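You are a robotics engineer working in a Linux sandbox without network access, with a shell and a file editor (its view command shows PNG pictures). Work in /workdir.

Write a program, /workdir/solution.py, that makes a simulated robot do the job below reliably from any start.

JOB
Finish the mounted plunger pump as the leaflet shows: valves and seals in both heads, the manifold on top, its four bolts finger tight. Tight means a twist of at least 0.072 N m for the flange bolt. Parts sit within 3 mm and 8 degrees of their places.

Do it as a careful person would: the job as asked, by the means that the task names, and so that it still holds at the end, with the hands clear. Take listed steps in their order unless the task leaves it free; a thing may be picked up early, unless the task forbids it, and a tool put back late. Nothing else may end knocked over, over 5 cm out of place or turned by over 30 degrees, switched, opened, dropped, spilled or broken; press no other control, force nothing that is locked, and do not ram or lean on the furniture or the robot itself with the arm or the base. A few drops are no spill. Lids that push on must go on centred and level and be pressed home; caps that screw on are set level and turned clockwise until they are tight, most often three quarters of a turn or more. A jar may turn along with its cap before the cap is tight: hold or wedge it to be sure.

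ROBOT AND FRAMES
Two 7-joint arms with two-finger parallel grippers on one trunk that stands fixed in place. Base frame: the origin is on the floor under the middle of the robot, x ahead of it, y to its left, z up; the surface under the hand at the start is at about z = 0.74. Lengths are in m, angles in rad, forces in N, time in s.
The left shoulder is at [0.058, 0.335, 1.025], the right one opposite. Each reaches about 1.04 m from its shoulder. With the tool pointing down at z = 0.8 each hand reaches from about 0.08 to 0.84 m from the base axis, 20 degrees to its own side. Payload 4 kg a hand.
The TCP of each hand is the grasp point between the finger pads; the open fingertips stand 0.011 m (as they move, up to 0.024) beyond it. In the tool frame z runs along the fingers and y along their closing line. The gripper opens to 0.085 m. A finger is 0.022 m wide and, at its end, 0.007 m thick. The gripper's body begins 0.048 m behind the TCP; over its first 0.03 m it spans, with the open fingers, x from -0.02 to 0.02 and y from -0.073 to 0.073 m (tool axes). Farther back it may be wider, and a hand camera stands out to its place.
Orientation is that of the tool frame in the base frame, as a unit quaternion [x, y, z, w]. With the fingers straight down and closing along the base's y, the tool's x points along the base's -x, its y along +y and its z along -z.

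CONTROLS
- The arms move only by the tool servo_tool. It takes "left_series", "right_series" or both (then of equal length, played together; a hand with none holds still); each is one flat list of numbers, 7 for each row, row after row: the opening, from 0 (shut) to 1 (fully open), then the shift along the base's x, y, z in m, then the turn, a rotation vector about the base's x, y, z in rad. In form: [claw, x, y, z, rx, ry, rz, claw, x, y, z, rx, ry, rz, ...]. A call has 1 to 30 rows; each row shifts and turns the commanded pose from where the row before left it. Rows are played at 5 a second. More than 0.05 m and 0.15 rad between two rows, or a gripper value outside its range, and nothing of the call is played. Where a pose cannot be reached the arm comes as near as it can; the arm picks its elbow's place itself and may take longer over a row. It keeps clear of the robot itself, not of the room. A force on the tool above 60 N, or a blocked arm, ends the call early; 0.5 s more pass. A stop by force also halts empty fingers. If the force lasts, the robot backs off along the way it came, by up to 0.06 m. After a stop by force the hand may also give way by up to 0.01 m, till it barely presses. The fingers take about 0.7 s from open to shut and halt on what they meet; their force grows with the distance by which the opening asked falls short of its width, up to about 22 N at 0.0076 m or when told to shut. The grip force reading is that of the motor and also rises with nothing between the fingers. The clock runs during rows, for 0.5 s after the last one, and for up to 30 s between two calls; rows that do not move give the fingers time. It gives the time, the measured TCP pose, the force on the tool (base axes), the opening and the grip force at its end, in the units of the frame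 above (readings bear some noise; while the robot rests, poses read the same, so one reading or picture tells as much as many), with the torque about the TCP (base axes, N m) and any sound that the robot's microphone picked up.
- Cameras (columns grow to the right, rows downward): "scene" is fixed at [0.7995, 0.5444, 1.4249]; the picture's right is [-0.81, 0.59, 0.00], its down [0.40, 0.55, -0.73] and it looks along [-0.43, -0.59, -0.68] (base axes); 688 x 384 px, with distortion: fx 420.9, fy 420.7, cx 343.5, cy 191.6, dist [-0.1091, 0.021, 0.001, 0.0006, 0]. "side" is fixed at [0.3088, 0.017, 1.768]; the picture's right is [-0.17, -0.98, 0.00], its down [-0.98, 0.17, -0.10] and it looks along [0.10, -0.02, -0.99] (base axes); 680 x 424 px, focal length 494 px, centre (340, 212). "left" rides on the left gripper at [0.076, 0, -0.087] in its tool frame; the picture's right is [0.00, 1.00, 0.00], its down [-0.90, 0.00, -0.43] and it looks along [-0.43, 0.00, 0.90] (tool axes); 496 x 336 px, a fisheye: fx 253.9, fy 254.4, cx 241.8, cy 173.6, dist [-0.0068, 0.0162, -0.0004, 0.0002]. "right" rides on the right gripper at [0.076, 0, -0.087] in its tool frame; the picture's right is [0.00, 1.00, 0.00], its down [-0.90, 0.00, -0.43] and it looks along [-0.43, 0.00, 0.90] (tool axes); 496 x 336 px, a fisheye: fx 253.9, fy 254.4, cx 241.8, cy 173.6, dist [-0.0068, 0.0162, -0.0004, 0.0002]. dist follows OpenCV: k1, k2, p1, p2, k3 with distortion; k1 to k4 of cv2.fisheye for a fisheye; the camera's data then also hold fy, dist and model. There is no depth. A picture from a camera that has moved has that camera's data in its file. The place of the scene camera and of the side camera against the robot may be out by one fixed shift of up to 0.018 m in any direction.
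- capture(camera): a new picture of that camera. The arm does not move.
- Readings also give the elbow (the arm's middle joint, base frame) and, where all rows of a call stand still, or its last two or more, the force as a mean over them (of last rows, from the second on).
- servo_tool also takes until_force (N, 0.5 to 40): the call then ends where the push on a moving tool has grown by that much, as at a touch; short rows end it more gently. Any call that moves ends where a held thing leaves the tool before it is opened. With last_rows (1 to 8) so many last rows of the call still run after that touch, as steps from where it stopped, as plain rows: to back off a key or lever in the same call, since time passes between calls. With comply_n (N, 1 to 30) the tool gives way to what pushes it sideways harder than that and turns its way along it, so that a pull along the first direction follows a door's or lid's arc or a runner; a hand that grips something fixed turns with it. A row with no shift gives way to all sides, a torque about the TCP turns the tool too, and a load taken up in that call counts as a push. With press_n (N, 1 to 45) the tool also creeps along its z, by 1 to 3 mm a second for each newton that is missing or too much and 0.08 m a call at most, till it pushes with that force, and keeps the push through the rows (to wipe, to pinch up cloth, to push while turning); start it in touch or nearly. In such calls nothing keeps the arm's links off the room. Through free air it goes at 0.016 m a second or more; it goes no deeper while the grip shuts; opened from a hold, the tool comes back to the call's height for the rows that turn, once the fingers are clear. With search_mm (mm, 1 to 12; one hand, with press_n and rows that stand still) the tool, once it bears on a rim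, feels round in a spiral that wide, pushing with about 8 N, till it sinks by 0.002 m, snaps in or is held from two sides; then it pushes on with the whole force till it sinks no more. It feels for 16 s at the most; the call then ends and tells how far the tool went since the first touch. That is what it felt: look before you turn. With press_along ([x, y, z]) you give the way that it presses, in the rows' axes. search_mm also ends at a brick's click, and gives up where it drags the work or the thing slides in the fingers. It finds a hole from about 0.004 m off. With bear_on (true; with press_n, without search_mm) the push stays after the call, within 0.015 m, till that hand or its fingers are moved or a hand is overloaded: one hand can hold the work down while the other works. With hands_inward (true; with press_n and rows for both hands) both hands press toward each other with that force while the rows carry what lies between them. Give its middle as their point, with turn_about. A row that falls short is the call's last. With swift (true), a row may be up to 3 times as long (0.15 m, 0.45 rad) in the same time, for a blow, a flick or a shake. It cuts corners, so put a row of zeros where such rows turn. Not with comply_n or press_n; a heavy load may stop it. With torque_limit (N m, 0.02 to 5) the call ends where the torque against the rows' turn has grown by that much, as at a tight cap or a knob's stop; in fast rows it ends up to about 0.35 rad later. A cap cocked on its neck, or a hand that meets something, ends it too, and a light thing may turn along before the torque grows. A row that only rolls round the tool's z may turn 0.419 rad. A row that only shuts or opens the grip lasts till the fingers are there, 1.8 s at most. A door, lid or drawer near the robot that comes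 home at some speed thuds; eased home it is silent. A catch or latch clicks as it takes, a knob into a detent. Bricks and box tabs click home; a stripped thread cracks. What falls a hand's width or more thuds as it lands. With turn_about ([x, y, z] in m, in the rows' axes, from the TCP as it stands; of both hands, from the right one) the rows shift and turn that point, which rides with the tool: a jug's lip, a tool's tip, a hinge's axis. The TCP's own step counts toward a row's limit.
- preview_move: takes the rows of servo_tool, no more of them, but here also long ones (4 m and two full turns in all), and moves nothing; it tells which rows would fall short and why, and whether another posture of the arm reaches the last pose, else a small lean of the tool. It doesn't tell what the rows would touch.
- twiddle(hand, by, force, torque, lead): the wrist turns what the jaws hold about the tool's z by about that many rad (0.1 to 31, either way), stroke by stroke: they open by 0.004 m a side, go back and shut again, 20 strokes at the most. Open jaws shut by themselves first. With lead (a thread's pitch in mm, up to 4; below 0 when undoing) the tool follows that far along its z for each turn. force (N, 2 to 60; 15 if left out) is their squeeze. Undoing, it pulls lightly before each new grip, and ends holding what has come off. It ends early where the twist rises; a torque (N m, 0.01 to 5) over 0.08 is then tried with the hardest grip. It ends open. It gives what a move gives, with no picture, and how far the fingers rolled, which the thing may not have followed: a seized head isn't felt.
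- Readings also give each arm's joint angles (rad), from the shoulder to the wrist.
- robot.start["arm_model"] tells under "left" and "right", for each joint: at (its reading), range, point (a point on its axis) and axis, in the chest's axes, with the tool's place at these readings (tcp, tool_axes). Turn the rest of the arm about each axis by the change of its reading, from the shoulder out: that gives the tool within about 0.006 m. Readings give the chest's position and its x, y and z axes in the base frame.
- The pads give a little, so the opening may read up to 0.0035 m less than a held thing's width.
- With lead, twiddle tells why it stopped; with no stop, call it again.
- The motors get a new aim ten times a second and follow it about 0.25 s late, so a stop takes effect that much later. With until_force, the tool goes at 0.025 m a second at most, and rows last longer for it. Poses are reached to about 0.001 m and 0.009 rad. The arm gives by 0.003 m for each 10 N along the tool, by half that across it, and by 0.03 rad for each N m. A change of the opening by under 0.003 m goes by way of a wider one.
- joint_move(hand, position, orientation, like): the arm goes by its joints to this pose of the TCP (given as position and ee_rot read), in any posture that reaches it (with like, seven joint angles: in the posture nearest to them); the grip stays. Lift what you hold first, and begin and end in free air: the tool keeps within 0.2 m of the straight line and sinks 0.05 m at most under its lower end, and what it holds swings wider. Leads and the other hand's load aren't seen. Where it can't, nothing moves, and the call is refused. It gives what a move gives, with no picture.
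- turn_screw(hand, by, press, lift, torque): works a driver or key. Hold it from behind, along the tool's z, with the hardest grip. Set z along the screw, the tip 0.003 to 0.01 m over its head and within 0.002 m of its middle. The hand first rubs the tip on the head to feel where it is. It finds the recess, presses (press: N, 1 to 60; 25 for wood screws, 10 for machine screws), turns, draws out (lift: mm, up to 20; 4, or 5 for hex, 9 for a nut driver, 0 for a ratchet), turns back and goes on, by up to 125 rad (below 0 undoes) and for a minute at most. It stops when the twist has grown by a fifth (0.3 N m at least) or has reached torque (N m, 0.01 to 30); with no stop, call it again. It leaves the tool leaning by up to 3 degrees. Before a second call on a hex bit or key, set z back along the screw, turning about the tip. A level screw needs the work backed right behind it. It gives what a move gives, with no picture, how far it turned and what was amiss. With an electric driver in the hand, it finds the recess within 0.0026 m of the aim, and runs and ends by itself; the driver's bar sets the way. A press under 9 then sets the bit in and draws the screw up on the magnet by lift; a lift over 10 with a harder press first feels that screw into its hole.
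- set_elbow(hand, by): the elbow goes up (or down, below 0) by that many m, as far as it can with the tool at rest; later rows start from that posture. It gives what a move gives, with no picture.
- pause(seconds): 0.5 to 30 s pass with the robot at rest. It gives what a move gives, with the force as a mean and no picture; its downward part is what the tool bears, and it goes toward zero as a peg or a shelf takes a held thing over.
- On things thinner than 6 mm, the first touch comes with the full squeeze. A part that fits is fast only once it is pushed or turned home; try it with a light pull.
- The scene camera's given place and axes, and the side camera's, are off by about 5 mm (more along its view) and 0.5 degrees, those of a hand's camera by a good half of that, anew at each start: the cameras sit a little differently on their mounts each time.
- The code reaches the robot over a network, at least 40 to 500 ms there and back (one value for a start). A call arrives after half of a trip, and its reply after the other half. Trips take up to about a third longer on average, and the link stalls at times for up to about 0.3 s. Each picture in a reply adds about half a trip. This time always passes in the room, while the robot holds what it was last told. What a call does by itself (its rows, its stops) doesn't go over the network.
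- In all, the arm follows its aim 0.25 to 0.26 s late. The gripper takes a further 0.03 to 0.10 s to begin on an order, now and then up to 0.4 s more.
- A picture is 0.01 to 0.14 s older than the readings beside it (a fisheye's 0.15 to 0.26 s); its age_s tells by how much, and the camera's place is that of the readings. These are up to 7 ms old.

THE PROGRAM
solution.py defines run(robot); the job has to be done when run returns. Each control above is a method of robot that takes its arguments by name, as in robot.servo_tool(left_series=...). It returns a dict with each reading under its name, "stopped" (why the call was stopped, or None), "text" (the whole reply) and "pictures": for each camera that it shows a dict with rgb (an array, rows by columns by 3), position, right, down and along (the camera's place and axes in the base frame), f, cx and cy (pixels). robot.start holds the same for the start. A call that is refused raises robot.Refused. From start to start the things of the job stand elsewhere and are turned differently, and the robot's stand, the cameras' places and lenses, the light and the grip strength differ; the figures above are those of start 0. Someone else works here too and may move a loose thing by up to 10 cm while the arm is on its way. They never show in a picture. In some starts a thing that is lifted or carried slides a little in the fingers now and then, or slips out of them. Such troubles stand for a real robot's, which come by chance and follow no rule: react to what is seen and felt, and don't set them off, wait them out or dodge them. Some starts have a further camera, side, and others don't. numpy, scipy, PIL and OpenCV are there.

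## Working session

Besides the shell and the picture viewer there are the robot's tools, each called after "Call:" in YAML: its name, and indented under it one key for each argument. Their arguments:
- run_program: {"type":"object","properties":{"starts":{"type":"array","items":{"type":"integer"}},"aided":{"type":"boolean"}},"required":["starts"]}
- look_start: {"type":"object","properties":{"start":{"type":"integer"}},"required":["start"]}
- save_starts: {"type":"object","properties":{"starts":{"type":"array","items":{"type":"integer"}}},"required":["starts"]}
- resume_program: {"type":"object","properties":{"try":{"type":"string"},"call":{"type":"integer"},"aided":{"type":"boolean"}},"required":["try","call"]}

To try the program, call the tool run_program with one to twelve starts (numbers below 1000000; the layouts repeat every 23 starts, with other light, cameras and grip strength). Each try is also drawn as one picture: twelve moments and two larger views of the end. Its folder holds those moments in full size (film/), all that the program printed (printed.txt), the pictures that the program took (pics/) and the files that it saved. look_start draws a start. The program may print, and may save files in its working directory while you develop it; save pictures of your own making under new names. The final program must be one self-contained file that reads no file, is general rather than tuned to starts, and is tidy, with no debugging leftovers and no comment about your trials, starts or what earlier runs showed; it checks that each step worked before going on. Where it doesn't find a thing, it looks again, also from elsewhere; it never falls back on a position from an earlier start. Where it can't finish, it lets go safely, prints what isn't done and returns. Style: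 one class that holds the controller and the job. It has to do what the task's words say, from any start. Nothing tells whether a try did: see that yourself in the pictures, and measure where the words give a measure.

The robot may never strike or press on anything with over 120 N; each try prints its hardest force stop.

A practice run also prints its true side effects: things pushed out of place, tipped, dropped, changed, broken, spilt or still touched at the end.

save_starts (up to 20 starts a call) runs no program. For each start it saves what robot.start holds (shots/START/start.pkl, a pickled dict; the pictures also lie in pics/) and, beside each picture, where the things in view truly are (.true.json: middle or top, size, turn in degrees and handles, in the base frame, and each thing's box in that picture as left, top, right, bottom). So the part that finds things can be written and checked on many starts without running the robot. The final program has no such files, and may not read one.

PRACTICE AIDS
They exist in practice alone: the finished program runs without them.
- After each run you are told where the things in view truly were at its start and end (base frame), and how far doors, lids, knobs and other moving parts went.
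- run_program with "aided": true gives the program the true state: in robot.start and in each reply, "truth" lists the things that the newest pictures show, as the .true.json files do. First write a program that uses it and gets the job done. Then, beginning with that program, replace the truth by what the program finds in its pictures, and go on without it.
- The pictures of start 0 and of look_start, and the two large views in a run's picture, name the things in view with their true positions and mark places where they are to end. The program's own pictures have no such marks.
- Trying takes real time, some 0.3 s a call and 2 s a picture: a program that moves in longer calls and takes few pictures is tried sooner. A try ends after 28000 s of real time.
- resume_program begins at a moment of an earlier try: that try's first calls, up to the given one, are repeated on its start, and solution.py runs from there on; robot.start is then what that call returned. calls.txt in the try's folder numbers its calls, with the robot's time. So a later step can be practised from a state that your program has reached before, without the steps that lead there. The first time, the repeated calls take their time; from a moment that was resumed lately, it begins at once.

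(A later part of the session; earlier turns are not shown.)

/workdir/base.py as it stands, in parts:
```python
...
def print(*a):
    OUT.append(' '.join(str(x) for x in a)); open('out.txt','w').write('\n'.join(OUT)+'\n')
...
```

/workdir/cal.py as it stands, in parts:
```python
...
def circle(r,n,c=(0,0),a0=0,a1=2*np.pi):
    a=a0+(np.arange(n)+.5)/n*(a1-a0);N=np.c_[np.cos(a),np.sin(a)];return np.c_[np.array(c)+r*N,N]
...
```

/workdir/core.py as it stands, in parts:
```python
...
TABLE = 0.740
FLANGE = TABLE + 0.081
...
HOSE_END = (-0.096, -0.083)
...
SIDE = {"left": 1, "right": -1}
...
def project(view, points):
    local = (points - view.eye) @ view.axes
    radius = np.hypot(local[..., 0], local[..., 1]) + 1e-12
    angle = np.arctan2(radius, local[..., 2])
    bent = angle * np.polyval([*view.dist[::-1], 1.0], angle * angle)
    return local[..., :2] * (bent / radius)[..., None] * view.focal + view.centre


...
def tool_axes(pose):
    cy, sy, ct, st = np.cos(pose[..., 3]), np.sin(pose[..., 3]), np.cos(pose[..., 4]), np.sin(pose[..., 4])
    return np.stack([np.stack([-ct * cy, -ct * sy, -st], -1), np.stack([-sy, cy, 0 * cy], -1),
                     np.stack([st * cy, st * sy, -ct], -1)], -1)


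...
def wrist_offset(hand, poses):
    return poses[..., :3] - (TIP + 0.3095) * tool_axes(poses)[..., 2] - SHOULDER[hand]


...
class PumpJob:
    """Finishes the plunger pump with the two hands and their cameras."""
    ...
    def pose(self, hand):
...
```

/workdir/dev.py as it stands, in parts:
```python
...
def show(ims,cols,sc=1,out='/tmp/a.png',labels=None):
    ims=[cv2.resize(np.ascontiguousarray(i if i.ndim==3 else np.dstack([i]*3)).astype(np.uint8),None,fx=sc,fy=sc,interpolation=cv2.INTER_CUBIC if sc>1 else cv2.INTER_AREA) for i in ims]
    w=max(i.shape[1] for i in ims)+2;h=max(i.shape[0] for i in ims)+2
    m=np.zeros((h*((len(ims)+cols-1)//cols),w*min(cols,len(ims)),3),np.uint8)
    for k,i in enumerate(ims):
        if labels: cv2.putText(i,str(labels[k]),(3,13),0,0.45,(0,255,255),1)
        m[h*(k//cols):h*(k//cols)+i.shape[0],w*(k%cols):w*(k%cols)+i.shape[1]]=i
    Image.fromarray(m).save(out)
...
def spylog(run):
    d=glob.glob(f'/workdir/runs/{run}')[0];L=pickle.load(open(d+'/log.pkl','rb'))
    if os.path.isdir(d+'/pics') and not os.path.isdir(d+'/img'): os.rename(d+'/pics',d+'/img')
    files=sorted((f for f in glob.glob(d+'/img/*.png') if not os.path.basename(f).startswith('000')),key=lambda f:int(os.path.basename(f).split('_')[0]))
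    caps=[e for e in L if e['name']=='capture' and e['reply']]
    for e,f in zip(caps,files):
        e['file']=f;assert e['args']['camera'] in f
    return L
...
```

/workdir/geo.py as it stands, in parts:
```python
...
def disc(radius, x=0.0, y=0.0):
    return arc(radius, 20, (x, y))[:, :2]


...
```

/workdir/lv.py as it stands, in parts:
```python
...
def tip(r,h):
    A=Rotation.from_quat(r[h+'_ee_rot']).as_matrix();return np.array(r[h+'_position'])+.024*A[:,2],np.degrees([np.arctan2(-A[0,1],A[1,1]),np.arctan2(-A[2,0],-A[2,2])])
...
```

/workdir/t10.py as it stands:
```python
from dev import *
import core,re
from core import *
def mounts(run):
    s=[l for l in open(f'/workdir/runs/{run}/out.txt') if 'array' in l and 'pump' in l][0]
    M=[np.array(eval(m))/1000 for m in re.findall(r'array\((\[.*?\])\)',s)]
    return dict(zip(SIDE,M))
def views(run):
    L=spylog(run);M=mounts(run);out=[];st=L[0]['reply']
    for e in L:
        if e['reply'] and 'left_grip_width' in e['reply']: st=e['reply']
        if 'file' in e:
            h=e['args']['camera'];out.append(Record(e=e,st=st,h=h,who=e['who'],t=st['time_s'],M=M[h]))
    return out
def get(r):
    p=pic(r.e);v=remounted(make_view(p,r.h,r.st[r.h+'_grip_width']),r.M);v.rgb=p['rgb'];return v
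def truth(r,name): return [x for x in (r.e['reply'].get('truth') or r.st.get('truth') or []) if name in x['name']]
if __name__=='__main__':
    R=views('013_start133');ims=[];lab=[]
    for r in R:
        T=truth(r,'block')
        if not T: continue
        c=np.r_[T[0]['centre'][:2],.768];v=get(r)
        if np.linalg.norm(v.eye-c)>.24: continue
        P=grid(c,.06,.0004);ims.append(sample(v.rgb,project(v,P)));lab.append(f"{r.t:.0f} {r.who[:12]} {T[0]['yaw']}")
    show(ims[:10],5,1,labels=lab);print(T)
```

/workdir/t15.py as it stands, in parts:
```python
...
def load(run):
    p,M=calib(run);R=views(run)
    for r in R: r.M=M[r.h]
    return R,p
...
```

```bash
cd /workdir; cat > ov.sh <<'EOF'
# short overview of a run
grep -vE "#stroke |# block|# dish|#manifold|#pump|#leaflet|#touch|#blue|#insert|#parts|#strokes|#seated|#search" runs/$1/out.txt | sed -e 's/array//g' -e 's/  */ /g' -e 's/[()]//g' -e 's/suction valve//' -e 's/delivery valve//' | cut -c1-${2:-140}
EOF
for r in 299 300 308; do echo "== $r"; sh ov.sh 019_start$r | tail -n +4 | head -44; done
```

```text
== 299
[ 133.1] #drop blue 5 [ 0.305 0.047 0.87 -1.745 0.002]
[ 135.9] Trouble: the blue  slipped out of the fingers.
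[ 210.9] #located blue [ 0.5516, 0.2516, 0.7603, -0. ], [0.6, 0.2, 0.3], 'blue'
[ 210.9] #plan blue 0.08 [0.552 0.252 0.75 0.873 0. ] left t0.000 t1.571 o0.000 d0.010 w0.015 o0.029 c0.000
[ 221.2] #at pick [ 0.5 0.3 1.8 2.8 -2.7] 0.0147
[ 244.4] #located fallen blue [0.3888, 0.0822, 0.7548, 2.7053], [1., 0., 0.], 'fallen blue'
[ 244.4] #room inf inf [] False
[ 261.7] #located fallen blue [0.3888, 0.0822, 0.7548, 2.7053], [0., 0., 0.], 'fallen blue'
[ 261.7] Trouble: the fallen blue  cannot be reached.
[ 340.5] #located fallen blue [0.3888, 0.0822, 0.7548, 2.7053], [1., 0., 0.], 'fallen blue'
[ 340.5] #room inf inf [] False
[ 360.0] #located fallen blue [0.3888, 0.0822, 0.7548, 2.7053], [0., 0., 0.], 'fallen blue'
[ 360.0] Trouble: the fallen blue  cannot be reached.
[ 438.9] #located fallen blue [0.3888, 0.0822, 0.7548, 2.7053], [1., 0., 0.], 'fallen blue'
[ 438.9] #room inf inf [] False
[ 459.4] #located fallen blue [0.3888, 0.0822, 0.7548, 2.7053], [0., 0., 0.], 'fallen blue'
[ 459.4] Trouble: the fallen blue  cannot be reached.
[ 459.4] Not finished too many attempts at one step. Still to fit: blue , white , white delivery valve, port seal, port seal, manifold, flan
== 300
[ 149.0] #located blue [ 0.7725, 0.2361, 0.7597, -0. ], [ 1.2, 1.5, -0.3], 'blue'
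[ 149.0] #plan blue 0.82 [0.773 0.236 0.75 0.436 0.14 ] left t0.140 t1.571 o0.000 d0.010 w0.015 o0.029 c0.698
[ 158.4] #at pick [ 0.1 -0.3 -0.8 0.4 4.5] 0.0002
[ 159.7] Trouble: the blue  is not between the fingers.
[ 210.9] #located blue [ 0.6883, 0.2394, 0.7598, -0. ], [ 1. , 1.2, -0.2], 'blue'
[ 210.9] #plan blue 0.08 [0.688 0.239 0.75 0.873 0. ] left t0.000 t1.571 o0.000 d0.010 w0.015 o0.029 c0.000
[ 219.9] #at pick [-0.3 0. -0.2 1. 3.7] 0.0149
[ 241.2] #located white [ 0.7871, 0.3347, 0.7589, -0. ], [ 2.6, 0.5, -0.1], 'white'
[ 241.2] #plan white 1.46 [ 0.787 0.335 0.749 2.967 -0.262] left t-0.262 t1.571 o0.000 d0.009 w0.017 o0.031 c1.309
[ 250.8] #at pick [ 0.8 0.7 -0. -1.5 -0.1] 0.0169
[ 278.8] #located white [ 0.5631, -0.0635, 0.7597, -0. ], [1.8, 0.7, 0.7], 'white'
[ 278.8] #room inf 7.7 ['manifold', 'bolt', 'bolt'] True
[ 314.2] #located manifold [ 0.4886, 0.0155, 0.7639, -0.0108], [ 1.7, 1.1, -0.1], 'manifold'
[ 314.2] #plan manifold 5.59 [ 0.488 -0.031 0.75 -1.582 -0.384] right t-0.384 t-1.571 o0.046 d0.014 w0.015 o0.029 c2.400
[ 327.9] #at pick [-0.2 -0.4 0.1 -1.7 1.1] 0.0147
[ 345.8] #located block [ 6.050e-01, -3.006e-01, 7.680e-01, -7.000e-04], [ 1.1, -0. , 0. ], 'block'
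[ 350.2] #located bolt None
[ 354.9] #located bolt [ 0.5537, -0.1884, 0.7819, 0.3326], [-0.4, 0.7, -0.1], 'bolt'
[ 354.9] #plan bolt 0.1 [ 0.554 -0.188 0.771 -2.285 0. ] right t0.000 t1.571 o0.000 d0.011 w0.013 o0.027 c0.000
[ 365.1] #at pick [ 0.1 -0. 0.3 -0.5 -1.7] 0.0131
[ 367.7] Trouble: the right hand did not arrive stopped in row 9 right hand: the held thing left the tool; the commanded pose is now the mea
[ 418.8] #located white [ 0.5633, -0.0633, 0.7599, -0. ], [2. , 1. , 0.9], 'white'
[ 418.8] #room inf 7.8 ['bolt', 'bolt'] True
[ 453.4] #located block [ 6.053e-01, -3.006e-01, 7.680e-01, 2.000e-04], [-0. , 0.1, 0. ], 'block'
[ 457.5] #located bolt [ 0.5553, -0.1883, 0.7821, 0.4038], [ 1.2, -0.4, 0.1], 'bolt'
[ 457.5] #plan bolt 0.11 [ 0.555 -0.188 0.771 -0.12 0. ] right t0.000 t1.571 o0.000 d0.011 w0.013 o0.027 c0.000
[ 467.1] #at pick [-0.6 0.6 -0.7 -6.3 1.7] 0.0132
[ 478.6] #located block [ 0.6051, -0.3007, 0.768 , 0.0023], [-0.3, -0.1, 0. ], 'block'
[ 489.9] #located bolt [ 0.5703, -0.1017, 0.7822, 0.9767], [0.6, 0.9, 0.2], 'bolt'
[ 489.9] #plan bolt 4.54 [ 0.567 -0.106 0.771 -2.252 -0.14 ] right t-0.140 t1.571 o0.005 d0.011 w0.013 o0.027 c1.698
[ 504.8] #at pick [ 0.5 0.5 -0.8 -3.9 -0. ] 0.0149
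[ 530.3] #located white [ 5.628e-01, -6.340e-02, 7.595e-01, -1.000e-04], [-0.4, -0.2, -0.4], 'white'
[ 530.3] #plan white 7.54 [ 0.562 -0.065 0.752 -2.269 -1.117] right t-1.117 t0.000 o0.002 d0.007 w0.017 o0.022 c6.660
[ 553.8] #at pick [-4.2 -5.3 -0.2 -2.6 2.6] 0.0211
[ 556.9] Trouble: the white  is not between the fingers.
[ 722.6] #located white [ 5.630e-01, -6.360e-02, 7.596e-01, -1.000e-04], [0.5, 0.6, 0.6], 'white'
[ 722.6] #room inf 7.5 [] True
[ 756.4] #located white [ 0.5627, -0.0631, 0.7594, -0. ], [-0.2, 0.5, -0.1], 'white'
[ 756.4] #plan white 7.53 [ 0.561 -0.065 0.752 -2.269 -1.117] right t-1.117 t0.000 o0.002 d0.007 w0.017 o0.022 c6.660
[ 786.4] #at pick [-2.8 -1.2 -0.8 0.1 0.2] 0.0
[ 790.1] Trouble: the white  is not between the fingers.
[ 790.1] Not finished too many attempts at one step. Still to fit: white , port seal, port seal, manifold, flange bolt, flange bolt, flange 
== 308
[ 123.6] #drop blue 5 [ 5.62e-01 3.34e-01 8.70e-01 2.53e+00 -2.00e-03]
[ 127.0] Trouble: the blue  slipped out of the fingers.
[ 177.4] #located blue [0.5858, 0.3851, 0.7548, 1.1345], [ 6. , 7. , -5.2], 'fallen blue'
[ 189.8] #located fallen blue [0.5848, 0.3851, 0.7548, 1.1345], [-1., 0., 0.], 'fallen blue'
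[ 189.8] #plan fallen_blue 5.68 [ 0.585 0.385 0.751 4.276 -0.908] left t-0.908 t3.142 o0.000 d0.004 w0.015 o0.029 c5.588
[ 200.8] #at pick [-0.8 -0.1 -1.1 1.9 -0.4] 0.0147
[ 214.6] #located blue [0.6138, 0.3845, 0.7602, 0. ], [-2. , -0.6, 0.2], 'blue'
[ 214.6] #plan blue 0.08 [0.614 0.384 0.75 4.363 0. ] left t0.000 t1.571 o0.000 d0.010 w0.015 o0.029 c0.000
[ 223.1] #at pick [ 0.9 -1. -0.6 0.9 -0. ] 0.0148
[ 250.2] #located blue [0.3696, 0.0863, 0.7605, 0. ], [-0.2, 1. , 0.5], 'blue'
[ 250.2] #plan blue 0.38 [0.37 0.086 0.751 3.142 0. ] left t0.000 t1.571 o0.000 d0.010 w0.015 o0.029 c0.000
[ 259.0] #at pick [ 0.4 -1.8 1. -0. 2. ] 0.015
[ 280.6] #located white [ 0.3351, 0.3253, 0.7589, -0. ], [ 0.1, 1.2, -0.1], 'white'
[ 280.6] #plan white 0.23 [0.335 0.325 0.749 0.262 0. ] left t0.000 t1.571 o0.000 d0.009 w0.017 o0.031 c0.000
[ 291.0] #at pick [ 0.9 0.3 -0.2 1.1 2. ] 0.0166
[ 294.6] #drop white 3 [0.336 0.326 0.811 0.263 0.002]
[ 298.1] Trouble: the white  slipped out of the fingers.
[ 345.4] #located white [ 0.3954, 0.4924, 0.7592, -0. ], [0.4, 1.5, 0.2], 'white'
[ 345.4] #plan white 0.08 [0.395 0.492 0.75 0.873 0. ] left t0.000 t1.571 o0.000 d0.009 w0.017 o0.031 c0.000
[ 354.5] #at pick [-0.7 1. 0.2 2.8 4.5] 0.0165
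[ 381.8] #located white [0.3642, 0.2691, 0.7568, 3.7525], [-2. , -1. , -2.2], 'fallen white'
[ 393.3] #located fallen white [0.3642, 0.2691, 0.7568, 3.7525], [0., 0., 0.], 'fallen white'
[ 393.3] #plan fallen_white 0.7 [0.364 0.269 0.743 0.611 0. ] left t0.000 t3.142 o0.000 d0.014 w0.017 o0.031 c0.300
[ 403.2] #at pick [0.9 0.2 0.2 2.9 3.1] 0.0167
[ 421.4] #located fallen white [0.3322, 0.4801, 0.7568, 3.927 ], [-2., 1., -0.], 'fallen white'
[ 421.4] #plan fallen_white 4.29 [0.332 0.48 0.748 3.927 0.663] left t0.663 t0.000 o0.000 d0.008 w0.017 o0.031 c4.166
[ 431.6] #at pick [ 0. 0.8 -0.4 -1.6 6.4] 0.0166
[ 439.4] Trouble: the left hand did not arrive out of reach.
[ 441.2] Trouble: the left hand did not arrive out of reach.
[ 442.1] Trouble: the left hand did not arrive out of reach.
[ 442.1] Not finished too many attempts at one step. Still to fit: white , port seal, port seal, manifold, flange bolt, flange bolt, flange 
[ 443.0] The hand is not clear: the left hand did not arrive out of reach.
```

```bash
cd /workdir && for r in 312 319; do echo "== $r"; sh ov.sh 019_start$r 125| tail -n +4 | grep -v "at pick" | head -34; done; echo; sh ov.sh 019_start304 | grep -c . ; sh ov.sh 019_start304 110 | grep -i "drop\|fallen\|Trouble"
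```

```text
== 312
[ 122.1] #drop blue 4 [ 0.412 0.119 0.841 -1.752 0. ]
[ 124.8] Trouble: the blue  slipped out of the fingers.
[ 296.4] #located blue [ 0.4596, 0.1195, 0.7598, -0. ], [-0.2, 0.6, -0.2], 'blue'
[ 296.4] #plan blue 0.08 [ 0.46 0.12 0.75 -0.873 0. ] right t0.000 t1.571 o0.000 d0.010 w0.015 o0.029 c0.000
[ 325.9] Trouble: no blue  is to be seen.
[ 487.9] Trouble: no blue  is to be seen.
[ 648.3] Trouble: no blue  is to be seen.
[ 648.3] Not finished too many attempts at one step. Still to fit: blue , white , white delivery valve, port seal, port seal,
== 319
[ 132.9] #drop blue 4 [ 0.399 0.356 0.841 1.574 -0.003]
[ 136.2] Trouble: the blue  slipped out of the fingers.
[ 303.7] #located blue [ 0.4873, 0.2435, 0.7604, -0. ], [ 0.3, -0.3, 0.4], 'blue'
[ 303.7] #plan blue 0.09 [0.487 0.244 0.75 0.262 0. ] left t0.000 t1.571 o0.000 d0.010 w0.015 o0.029 c0.000
[ 332.5] #located fallen blue [0.3874, 0.3652, 0.7548, 5.5851], [ 0., -1., 0.], 'fallen blue'
[ 349.5] #located fallen blue [0.3864, 0.3652, 0.7548, 5.5851], [-1., 0., 0.], 'fallen blue'
[ 349.5] #plan fallen_blue 5.36 [0.386 0.365 0.751 5.585 0.663] left t0.663 t0.000 o0.000 d0.004 w0.015 o0.023 c4.816
[ 376.2] #located blue [ 0.3875, 0.5767, 0.7603, -0. ], [0.1, 1.5, 0.3], 'blue'
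[ 376.2] #plan blue 0.08 [0.388 0.577 0.75 5.061 0. ] left t0.000 t1.571 o0.000 d0.010 w0.015 o0.029 c0.000
[ 404.9] #located white [ 4.176e-01, 2.407e-01, 7.594e-01, -1.000e-04], [0.2, 0.5, 0.4], 'white'
[ 404.9] #plan white 0.08 [0.418 0.241 0.75 4.712 0. ] left t0.000 t1.571 o0.000 d0.009 w0.017 o0.031 c0.000
[ 417.3] #drop white 5 [ 0.418 0.24 0.87 4.712 -0.006]
[ 420.1] Trouble: the white  slipped out of the fingers.
[ 440.4] Trouble: the left hand did not arrive out of reach.
[ 441.4] Trouble: the left hand did not arrive out of reach.
[ 441.4] Not finished too many attempts at one step. Still to fit: white , white delivery valve, port seal, port seal, manifo
[ 442.2] The hand is not clear: the left hand did not arrive out of reach.

54
[ 118.8] #drop blue 3 [ 0.409 0.13 0.811 -2.179 0. ]
[ 121.3] Trouble: the blue  slipped out of the fingers.
[ 238.5] #drop white 3 [ 0.547 0.23 0.81 2.094 -0.004]
[ 241.4] Trouble: the white  slipped out of the fingers.
[ 377.6] #drop seal 3 [ 0.486 0.266 0.803 2.099 -0.005]
[ 380.7] Trouble: the port seal slipped out of the fingers.
[ 558.0] #drop bolt 4 [ 3.080e-01 -4.260e-01 8.700e-01 -1.073e+00 1.000e-03]
[ 562.4] Trouble: the flange bolt slipped out of the fingers.
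```

```bash
cd /workdir && python3 lv.py 019_start308 431 443 | cut -c1-200; python3 - <<'EOF'
import dev,numpy as np
np.set_printoptions(precision=2,suppress=True)
L=dev.spylog('019_start308')
for e in L:
    r=e['reply'] or {}
    if 431<r.get('time_s',0)<443: print(r['time_s'],np.array(r['left_joint angles']),r['left_elbow'],r['text'][:330])
m=L[0]['reply']['arm_model']['left']
print([j['range'] for j in m['joints']] if 'joints' in m else m.keys())
EOF
```

```text
221 431.6 still<set_opening<pick<car l n1 [332.2 480.9 748.1] [-135.1   38.4] w16.6 g38 F[ 0.3 -0.1 -0.9] T[0. 2. 2.]  || white [333 481 748] y135 t90
222 439.4 move<glide<travel<lower<_d l n19 [357.4 504.3 812.3] [-115.7  -31.2] w16.6 g39 F[ 0.4 -0.6  0.7] T[-3.  0. -2.]  || white [357 504 813] y94 t20
223 441.2 move<glide<travel<lower<_d l n8 [355.3 501.2 815.3] [-115.7  -31.1] w16.6 g39 F[ 0.1 -0.6  0.4] T[1. 2. 1.]  || white [355 501 816] y94 t20
224 442.1 move<glide<travel<lower<_d l n5 [356.5 501.9 815.4] [-115.3  -31.8] w16.6 g38 F[-0.3 -0.2  0. ] T[ 1. -3.  1.]  || white [356 501 816] y94 t20
225 443.0 move<glide<travel<lower<_d l n5 [357.9 501.2 816.5] [-114.8  -32.9] w16.6 g39 F[-0.3  0.8 -0.4] T[-1.  0. -2.]  || white [358 501 817] y95 t19
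431.6 [-0.49  0.95  0.2   1.62 -0.25  1.27  0.04] [0.3594, 0.495, 1.2705] left joints allow a turn about the tool's z of: [4.363, -3.84]
439.4 [-0.94  1.1  -1.5   2.53  1.59  1.64 -2.69] [0.2702, 0.6371, 1.2192] left hand out of reach, approached as far as the arm can: row 15 (row 15: joint 4 at its end (1 is at the shoulder); short by 0.003 m and 0.122 rad)
left joints allow a turn about the tool's z of: [5.76, -0.349]
441.2 [-0.94  1.09 -1.51  2.53  1.57  1.64 -2.69] [0.2752, 0.6345, 1.2237] left hand out of reach, approached as far as the arm can: row 4 (row 4: joint 4 at its end (1 is at the shoulder); short by 0.003 m and 0.122 rad)
left joints allow a turn about the tool's z of: [5.76, -0.349]
442.1 [-0.92  1.09 -1.49  2.53  1.58  1.64 -2.72] [0.2768, 0.6273, 1.2249] left hand out of reach, approached as far as the arm can: row 1 (row 1: joint 4 at its end (1 is at the shoulder); short by 0.003 m and 0.105 rad)
left joints allow a turn about the tool's z of: [5.76, -0.349]
dict_keys(['at', 'range', 'point', 'axis', 'slides', 'tcp', 'tool_axes'])
```

```bash
cd /workdir && cat > jv.py <<'EOF'
import dev,sys,numpy as np
from lv import tip
np.set_printoptions(precision=2,suppress=True)
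run,t0,t1,h=sys.argv[1],float(sys.argv[2]),float(sys.argv[3]),sys.argv[4]
for e in dev.spylog(run):
    r=e['reply'] or {}
    if t0<r.get('time_s',0)<t1:
        p,o=tip(r,h);print(r['time_s'],e['who'][:24],(p*1000).round(),o.round(),np.array(r[h+'_joint angles']),r['text'].split('left joints')[0].split('right joints')[0].replace('\n',' ')[:170])
EOF
python3 jv.py 019_start319 345 443 left | cut -c1-290; python3 -c "
import dev;print(dev.spylog('019_start319')[0]['reply']['arm_model']['left']['range'])"
```

```text
346.7 move<glide<travel<look<l [442. 319. 814.] [-40.  15.] [ 0.27  0.44  0.53  2.24 -0.91  0.53 -1.45] 
349.5 move<glide<travel<look<l [425. 272. 815.] [-100.   -0.] [ 0.51  0.48  0.48  2.07 -0.35  0.67 -1.2 ] 
353.9 move<glide<hover<pick<ca [425. 272. 816.] [-100.   -0.] [ 0.51  0.48  0.48  2.07 -0.35  0.67 -1.2 ] 
357.4 move<glide<travel<hover< [387. 365. 810.] [-40.  38.] [-0.85  0.54 -0.1   2.53 -1.57  0.61 -0.13] 
360.9 move<feel<<genexpr><pick [386. 366. 752.] [-40.  38.] [-1.23  0.91 -0.62  2.53 -2.48  0.3   0.87] 
361.9 still<set_opening<pick<c [386. 366. 752.] [-40.  38.] [-1.23  0.91 -0.62  2.53 -2.48  0.3   0.87] 
366.3 move<glide<travel<lower< [392. 572. 813.] [-50. -52.] [-0.35  0.97 -0.44  1.65 -2.18 -1.52  0.28] 
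369.6 move<feel<lower<_droppin [391. 572. 751.] [-50. -52.] [-0.33  1.09 -0.4   1.64 -2.13 -1.44  0.2 ] 
370.6 still<set_opening<releas [390. 572. 750.] [-50. -52.] [-0.33  1.1  -0.4   1.64 -2.14 -1.44  0.2 ] 
374.4 move<glide<travel<look<l [416. 497. 829.] [-70.   0.] [-1.07  0.68 -0.95  1.95 -2.43 -0.89  0.97] 
376.2 move<glide<travel<look<l [343. 541. 813.] [-70.   0.] [-1.31  0.65 -0.95  2.09 -2.38 -0.79  1.1 ] 
379.2 move<glide<hover<pick<ca [344. 541. 814.] [-70.   0.] [-1.31  0.65 -0.96  2.09 -2.38 -0.8   1.1 ] 
380.6 move<glide<travel<hover< [388. 578. 802.] [-70.  -0.] [-1.23  0.76 -0.9   1.91 -2.36 -0.88  1.14] 
383.9 move<feel<<genexpr><pick [387. 577. 750.] [-70.   0.] [-1.18  0.84 -0.8   1.96 -2.24 -0.75  1.04] 
385.1 still<set_opening<pick<c [387. 576. 750.] [-70.   0.] [-1.18  0.84 -0.81  1.96 -2.25 -0.76  1.06] 
389.2 move<glide<travel<lower< [577. 223. 845.] [-70.  -0.] [-0.25  0.85 -0.86  1.46 -2.46 -1.14  0.5 ] 
391.1 move<feel<lower<_droppin [575. 221. 821.] [-70.  -0.] [-0.24  0.89 -0.84  1.48 -2.44 -1.1   0.48] 
392.0 still<set_opening<releas [575. 221. 821.] [-70.  -0.] [-0.24  0.89 -0.84  1.48 -2.44 -1.1   0.48] 
393.4 move<glide<hover<touch<i [574. 222. 832.] [-70.   0.] [-0.25  0.87 -0.85  1.48 -2.45 -1.11  0.49] 
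395.2 move<glide<travel<hover< [575. 223. 832.] [-70.  -0.] [-0.25  0.87 -0.85  1.47 -2.45 -1.12  0.49] 
396.7 move<feel<touch<inspect_ [576. 223. 821.] [-70.  -0.] [-0.24  0.89 -0.84  1.48 -2.44 -1.1   0.48] 
399.1 move<glide<travel<look<i [604. 145. 859.] [-70.  -0.] [-0.06  0.92 -0.84  1.23 -2.47 -1.27  0.45] 
403.1 move<glide<travel<look<l [416. 155. 827.] [-90.   0.] [-0.19  0.7  -0.98  1.94 -2.4  -0.91  0.41] 
404.9 move<glide<travel<look<l [471. 223. 810.] [-90.   0.] [-0.35  0.78 -0.95  1.86 -2.35 -0.93  0.59] 
407.8 move<glide<hover<pick<ca [472. 224. 810.] [-90.   0.] [-0.35  0.78 -0.95  1.86 -2.35 -0.93  0.6 ] 
409.2 move<glide<travel<hover< [417. 240. 802.] [-90.   0.] [-0.4   0.71 -0.95  2.06 -2.32 -0.81  0.52] 
412.4 move<feel<<genexpr><pick [418. 240. 750.] [-90.  -0.] [-0.3   0.79 -0.81  2.1  -2.17 -0.69  0.39] 
413.4 still<set_opening<pick<c [418. 240. 750.] [-90.  -0.] [-0.3   0.79 -0.81  2.1  -2.17 -0.69  0.39] 
415.9 _dropping<insert<carry<f [415. 240. 868.] [-90.   0.] [-0.51  0.6  -1.1   1.98 -2.49 -0.98  0.66] 
417.3 still<_dropping<insert<c [415. 240. 868.] [-90.   0.] [-0.51  0.6  -1.1   1.98 -2.49 -0.98  0.66] 
420.1 move<glide<travel<lower< [577. -21. 842.] [-90.  -0.] [ 0.27  1.05 -0.87  1.   -2.39 -1.37  0.57] 
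421.1 still<set_opening<put_do [577. -20. 843.] [-90.  -0.] [ 0.27  1.05 -0.87  1.   -2.39 -1.36  0.57] 
425.0 move<glide<travel<park<o [353. 451. 980.] [-131.    0.] [-1.48  0.67 -1.74  1.9  -2.48 -1.41  1.86] 
428.6 move<overview<survey<per [ 425.  391. 1003.] [122.   0.] [-0.87  1.19 -2.16  1.71 -2.09 -2.05  3.06] left hand out of reach, approached as far as the arm can: row 15 (row 15: joint 6, 7 at its end (1 is at the shoulder); short by 0.007 m and 0.122 rad) 
429.4 move<overview<survey<per [ 425.  390. 1002.] [122.   0.] [-0.87  1.19 -2.16  1.71 -2.09 -2.05  3.06] left hand out of reach, approached as far as the arm can: row 1 (row 1: joint 6, 7 at its end (1 is at the shoulder); short by 0.003 m and 0.122 rad) 
430.5 move<overview<survey<per [ 424.  389. 1002.] [122.   0.] [-0.87  1.19 -2.16  1.72 -2.09 -2.05  3.06] left hand out of reach, approached as far as the arm can: row 1 (row 1: joint 6, 7 at its end (1 is at the shoulder); short by 0.006 m and 0.122 rad) 
431.3 move<overview<survey<per [ 423.  388. 1001.] [121.  -0.] [-0.87  1.19 -2.17  1.73 -2.09 -2.04  3.06] left hand out of reach, approached as far as the arm can: row 1 (row 1: joint 6, 7 at its end (1 is at the shoulder); short by 0.001 m and 0.122 rad) 
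432.4 move<overview<survey<per [ 422.  386. 1001.] [121.  -0.] [-0.86  1.19 -2.17  1.73 -2.09 -2.04  3.07] left hand out of reach, approached as far as the arm can: row 1 (row 1: joint 6, 7 at its end (1 is at the shoulder); short by 0.011 m and 0.122 rad) 
433.2 move<overview<survey<per [ 421.  383. 1000.] [120.  -0.] [-0.85  1.2  -2.18  1.74 -2.09 -2.05  3.06] left hand out of reach, approached as far as the arm can: row 1 (row 1: joint 6, 7 at its end (1 is at the shoulder); short by 0.012 m and 0.122 rad) 
434.4 move<overview<survey<per [ 421.  381. 1000.] [120.  -0.] [-0.85  1.2  -2.18  1.74 -2.09 -2.05  3.06] left hand out of reach, approached as far as the arm can: row 1 (row 1: joint 6, 7 at its end (1 is at the shoulder); short by 0.016 m and 0.122 rad) 
435.1 move<overview<survey<per [421. 380. 999.] [119.  -0.] [-0.85  1.2  -2.18  1.74 -2.09 -2.05  3.06] left hand out of reach, approached as far as the arm can: row 1 (row 1: joint 6, 7 at its end (1 is at the shoulder); short by 0.012 m and 0.122 rad) 
436.2 move<overview<survey<per [421. 378. 999.] [119.  -0.] [-0.84  1.2  -2.17  1.74 -2.09 -2.05  3.06] left hand out of reach, approached as far as the arm can: row 1 (row 1: joint 6, 7 at its end (1 is at the shoulder); short by 0.016 m and 0.122 rad) 
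437.0 move<overview<survey<per [422. 377. 999.] [119.  -0.] [-0.84  1.2  -2.18  1.75 -2.09 -2.04  3.06] left hand out of reach, approached as far as the arm can: row 1 (row 1: joint 6, 7 at its end (1 is at the shoulder); short by 0.016 m and 0.122 rad) 
438.2 move<overview<survey<per [421. 376. 998.] [118.  -0.] [-0.84  1.2  -2.18  1.75 -2.09 -2.04  3.07] left hand out of reach, approached as far as the arm can: row 1 (row 1: joint 6, 7 at its end (1 is at the shoulder); short by 0.013 m and 0.122 rad) 
439.3 move<overview<survey<per [421. 375. 998.] [118.  -0.] [-0.83  1.2  -2.19  1.75 -2.09 -2.05  3.06] left hand out of reach, approached as far as the arm can: row 1 (row 1: joint 6, 7 at its end (1 is at the shoulder); short by 0.012 m and 0.122 rad) 
440.4 move<glide<overview<surv [400. 395. 990.] [118.  -0.] [-0.91  1.22 -2.21  1.81 -2.11 -2.05  3.06] left hand out of reach, approached as far as the arm can: row 1 (row 1: joint 6, 7 at its end (1 is at the shoulder); short by 0.01 m and 0.017 rad) 
441.4 move<glide<travel<park<o [392. 403. 989.] [118.  -0.] [-0.94  1.23 -2.23  1.83 -2.13 -2.05  3.06] left hand out of reach, approached as far as the arm can: row 1 (row 1: joint 6, 7 at its end (1 is at the shoulder); short by 0.022 m and 0.0 rad) 
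442.2 move<glide<travel<park [384. 409. 988.] [119.  -0.] [-0.96  1.23 -2.24  1.85 -2.14 -2.05  3.06] left hand out of reach, approached as far as the arm can: row 1 (row 1: joint 6, 7 at its end (1 is at the shoulder); short by 0.019 m and 0.017 rad) 
[[-3.05433, 3.05433], [-2.19911, 2.19911], [-3.05433, 3.05433], [0.03491, 2.53073], [-3.05433, 3.05433], [-2.04204, 2.04204], [-3.05433, 3.05433]]
```

```bash
cd /workdir && python3 jv.py 019_start300 526 566 right | cut -c1-200; python3 lv.py 019_start300 535 560 white | cut -c1-220;  python3 lv.py 019_start300 770 792 white | cut -c1-220
```

```text
528.3 move<glide<travel<look<l [ 510. -130.  829.] [-130.   -0.] [ 0.73  0.67  0.5   1.64 -0.39  0.93  0.79] 
530.3 move<glide<travel<look<l [ 593. -112.  811.] [-130.    0.] [ 0.65  0.86  0.5   1.32 -0.43  1.07  0.78] 
543.9 move<glide<hover<pick<sl [ 593. -112.  811.] [-130.    0.] [ 0.65  0.86  0.5   1.32 -0.43  1.07  0.78] 
547.6 move<glide<travel<hover< [536. -96. 812.] [-130.  -64.] [-0.8   1.65 -1.28  2.35 -0.26 -0.73  1.87] 
551.4 move<feel<<genexpr><pick [536. -95. 753.] [-130.  -64.] [-0.82  1.8  -1.18  2.29 -0.11 -0.72  1.92] 
553.8 move<feel<<genexpr><pick [557. -70. 752.] [-130.  -64.] [-0.73  1.8  -1.21  2.23 -0.14 -0.73  1.9 ] 
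554.6 still<set_opening<pick<s [557. -70. 752.] [-130.  -64.] [-0.73  1.8  -1.21  2.23 -0.14 -0.73  1.9 ] 
556.9 move<feel<pick<slide<mak [536. -96. 752.] [-130.  -64.] [-0.83  1.81 -1.18  2.29 -0.12 -0.72  1.92] 
561.6 move<glide<travel<park<o [ 349. -451.  979.] [-130.    0.] [-0.81  0.09 -0.45  1.93  0.04  1.14  1.21] 
565.6 move<overview<survey<per [ 500. -110. 1025.] [ 0. -0.] [-0.05  0.62 -0.97  1.24  0.5   1.53  2.29] 
237 543.9 move<glide<hover<pick<slid r n3 [ 593.3 -111.9  811. ] [-129.9    0.1] w19.3 g0 F[ 0.4 -0.4 -0.1] T[2. 0. 2.]  || white [ 675 -121  822] y72 t0
238 547.6 move<glide<travel<hover<pi r n11 [536.3 -96.5 812.3] [-129.7  -64.1] w21.1 g0 F[ 0.3 -0.7  0.1] T[ 2. -3.  4.]  || white [563 -63 750] y-93 t0
239 547.6 capture<pick<slide<make_ro r || white [563 -63 750] y-93 t0
240 551.4 move<feel<<genexpr><pick<s r n14 [536.4 -95.5 752.6] [-130.1  -64. ] w21.1 g0 F[-0.5 -1.  -0.1] T[-1.  3.  3.]  || white [563 -63 750] y-93 t0
241 553.8 move<feel<<genexpr><pick<s r n9 [557.4 -70.3 751.7] [-130.1  -63.8] w21.1 g0 F[-0.6 -0.1 -0.6] T[2. 0. 3.] in row 9 (right hand): the force on the tool changed b || white [563 -63 750] y-93 t0
242 554.6 still<set_opening<pick<sli r n1 [557.4 -70.4 751.8] [-130.1  -64. ] w21.1 g0 F[-0.2  0.2 -1. ] T[ 0.  2. -2.]  || white [563 -63 750] y-93 t0
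243 556.9 move<feel<pick<slide<make_ r n8 [536.1 -95.9 752.5] [-130.1  -64. ] w21.1 g0 F[-1.2 -0.2  0.1] T[ 2.  2. -1.]  || white [563 -63 750] y-93 t0
310 775.7 move<glide<hover<pick<slid r n3 [535.2 -96.5 811. ] [-130.1   14.3] w34.4 g0 F[ 0.1 -0.1  0.2] T[-2.  1.  2.]  || white [563 -63 750] y-93 t0
311 779.1 move<glide<travel<hover<pi r n13 [535.5 -95.9 811.5] [-130.1  -63.9] w21.4 g0 F[ 0.  -0.1  0.2] T[ 1. -1. -1.]  || white [563 -63 750] y-93 t0
312 779.1 capture<pick<slide<make_ro r || white [563 -63 750] y-93 t0
313 782.7 move<feel<<genexpr><pick<s r n13 [534.5 -94.2 751.3] [-130.   -63.8] w20.9 g0 F[-0.4  0.4 -0.7] T[ 0. -2.  2.]  || white [563 -63 750] y-93 t0
314 785.3 move<feel<<genexpr><pick<s r n9 [558.6 -65.6 751.2] [-130.1  -64. ] w20.9 g0 F[-1.1  0.6 -0.6] T[0. 5. 1.] in row 9 (right hand): the force on the tool changed b || white [563 -63 750] y-93 t0
315 786.4 still<set_opening<pick<sli r n1 [558.6 -65.8 751.2] [-130.  -64.] w0.0 g24 F[ 0.6 -0.3 -0.1] T[1. 2. 3.]  || white [567 -57 750] y-100 t0
316 787.6 still<set_opening<pick<sli r n1 [558.5 -65.7 751.1] [-129.9  -64. ] w21.9 g0 F[-0.4  0.2 -0.6] T[-3.  1. -3.]  || white [567 -57 750] y-99 t0
317 790.1 move<feel<pick<slide<make_ r n9 [536.3 -95.6 750.8] [-130.   -63.8] w21.9 g0 F[-0.4  1.  -0.8] T[ 0.  3. -1.]  || white [567 -57 750] y-99 t0
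```

View /workdir/runs/019_start300/film.png

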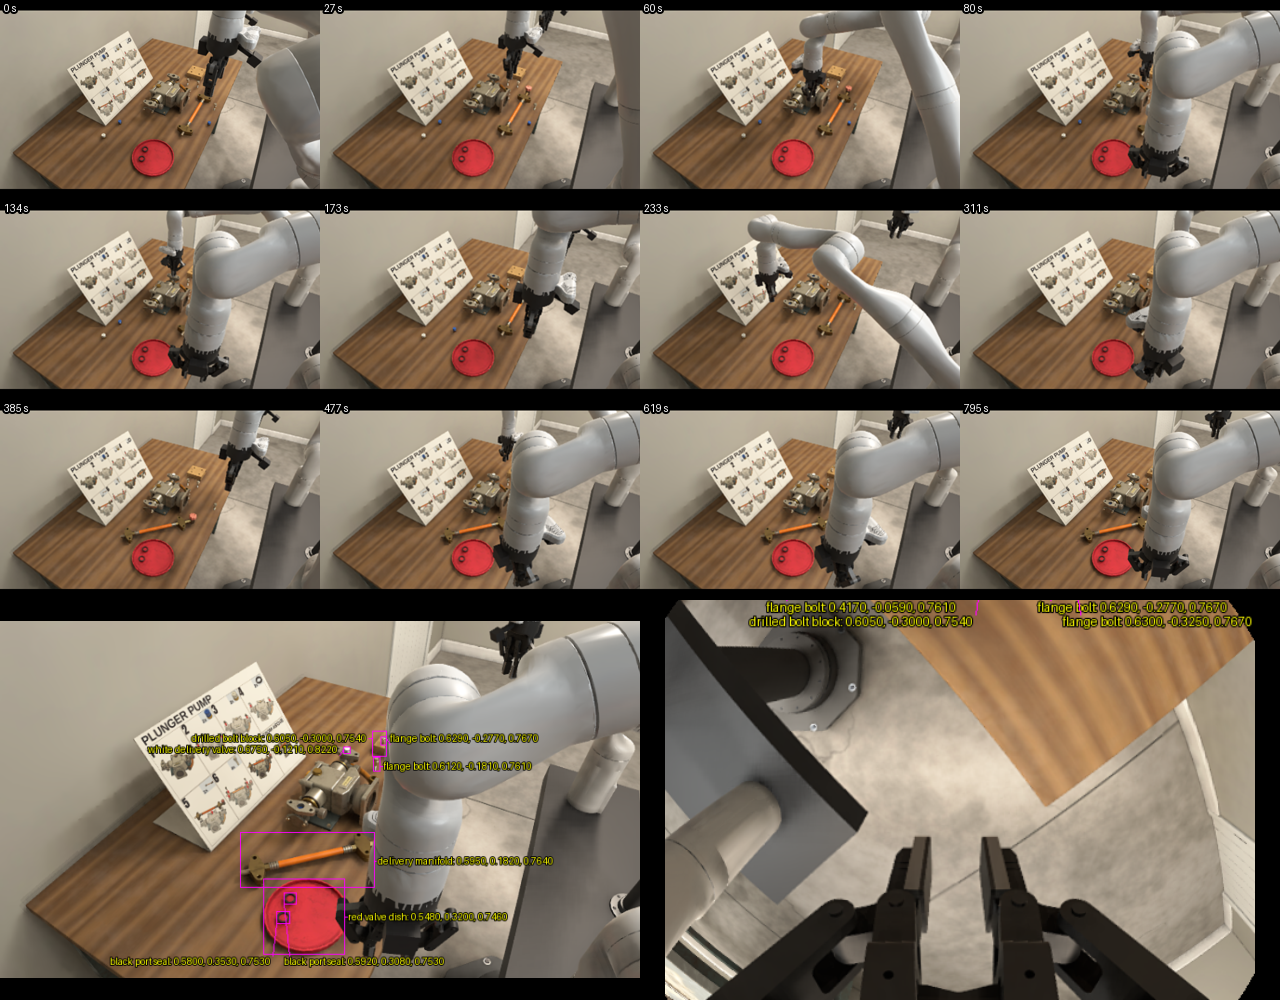

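```bash
cd /workdir && cat > t29.py <<'EOF'
import pickle,glob,numpy as np
from core import *
np.set_printoptions(precision=2,suppress=True,linewidth=200)
rows=[]
for d in sorted(glob.glob('runs/01[569]_*')):
    for e in pickle.load(open(d+'/log.pkl','rb'))[3:]:
        r=e['reply'] or {}
        for h in SIDE:
            if h+'_series' in e['args'] and h+'_joint angles' in r:
                J=Record(state=r);p=PumpJob.pose(J,h);w=wrist_offset(h,p);f=tool_axes(p)[:,2]
                level,span=np.hypot(*w[:2]),np.linalg.norm(w);b=np.arctan2(w[1],w[0]);pitch=np.arctan2(w[2],level)-np.arccos(np.clip((span**2-.0782)/(.6288*span),-1,1))
                inward=np.array([np.sin(pitch)*np.cos(b),np.sin(pitch)*np.sin(b),-np.cos(pitch)])@f
                rows.append((int(d[5:8]),int(d.split('start')[1]),r['time_s'],*r[h+'_joint angles'],span,level,inward,p[4]))
A=np.array(rows);N=A[A[:,0]<19]
print(np.percentile(N[:,3:],[0,.2,2,50,98,99.8,100],axis=0))
for lo,hi in((-1,0),(0,.1),(.1,.2),(.2,.3),(.3,.4),(.4,.6),(.6,1)):
    B=N[(N[:,12]>lo)&(N[:,12]<=hi)]
    if len(B): print(lo,hi,len(B),'j5',np.abs(B[:,7]).max(),'j6',B[:,8].min(),sorted(set(B[:,1].astype(int)))[:8] if hi<.25 else '')
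EOF
python3 t29.py
```

```text
[[-1.66 -0.02 -1.65  0.54 -1.1   0.08 -2.    0.25  0.23  0.05 -0.79]
 [-1.53 -0.01 -1.47  0.55 -1.07  0.23 -1.81  0.27  0.26  0.2  -0.38]
 [-0.8   0.   -1.28  0.59 -0.96  0.52 -1.25  0.36  0.3   0.48 -0.15]
 [ 0.33  0.81  0.15  1.31 -0.09  1.25  1.33  0.59  0.56  0.91 -0.  ]
 [ 1.01  1.16  1.23  2.17  1.04  1.73  3.04  0.7   0.68  1.    0.02]
 [ 1.28  1.18  1.36  2.44  1.13  1.81  3.07  0.71  0.69  1.    0.26]
 [ 1.47  1.21  1.5   2.5   1.15  1.83  3.08  0.71  0.7   1.    0.53]]
0 0.1 2 j5 0.827 j6 0.08 [np.int64(256)]
0.1 0.2 11 j5 0.777 j6 0.145 [np.int64(241), np.int64(249), np.int64(256), np.int64(264), np.int64(272)]
0.2 0.3 17 j5 0.873 j6 0.204 
0.3 0.4 43 j5 0.553 j6 0.311 
0.4 0.6 294 j5 0.693 j6 0.426 
0.6 1 6587 j5 1.152 j6 0.642 
```

```bash
cd /workdir && cat > t30.py <<'EOF'
from t10 import *
R=views('019_start300');ims=[];lab=[]
pump=np.array([.675,0,FLANGE,0])
for r in R:
    if abs(r.t-547.6)<.1 or abs(r.t-779.1)<.1 or abs(r.t-528.6)<.6 or abs(r.t-530.6)<.6:
        v=get(r);c=project(v,np.array([.57,-.065,.775])).astype(int);im=cv2.copyMakeBorder(v.rgb,100,100,100,100,0)[c[1]+30:c[1]+170,c[0]+20:c[0]+180];im=cv2.resize(im,None,fx=4,fy=4,interpolation=cv2.INTER_CUBIC)
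        for h in(-.027,-.049):
            P=np.c_[disc(.0115,*HOSE_END)+pump[:2],np.full(20,FLANGE+h)]
            for p in (project(v,P)-c+(80,70)+.5)*4: cv2.circle(im,tuple(p.astype(int)),1,(0,255,0),-1)
        for y in(-.045,.045):
            P=np.c_[np.full(20,.675-.126),np.full(20,y),np.linspace(TABLE,FLANGE+.016,20)]
            for p in (project(v,P)-c+(80,70)+.5)*4: cv2.circle(im,tuple(p.astype(int)),1,(255,0,255),-1)
        ims.append(im);lab.append(f'{r.t:.0f}')
show(ims[:4],2,1,labels=lab)
EOF
python3 t30.py
```

```text
(no output)
```

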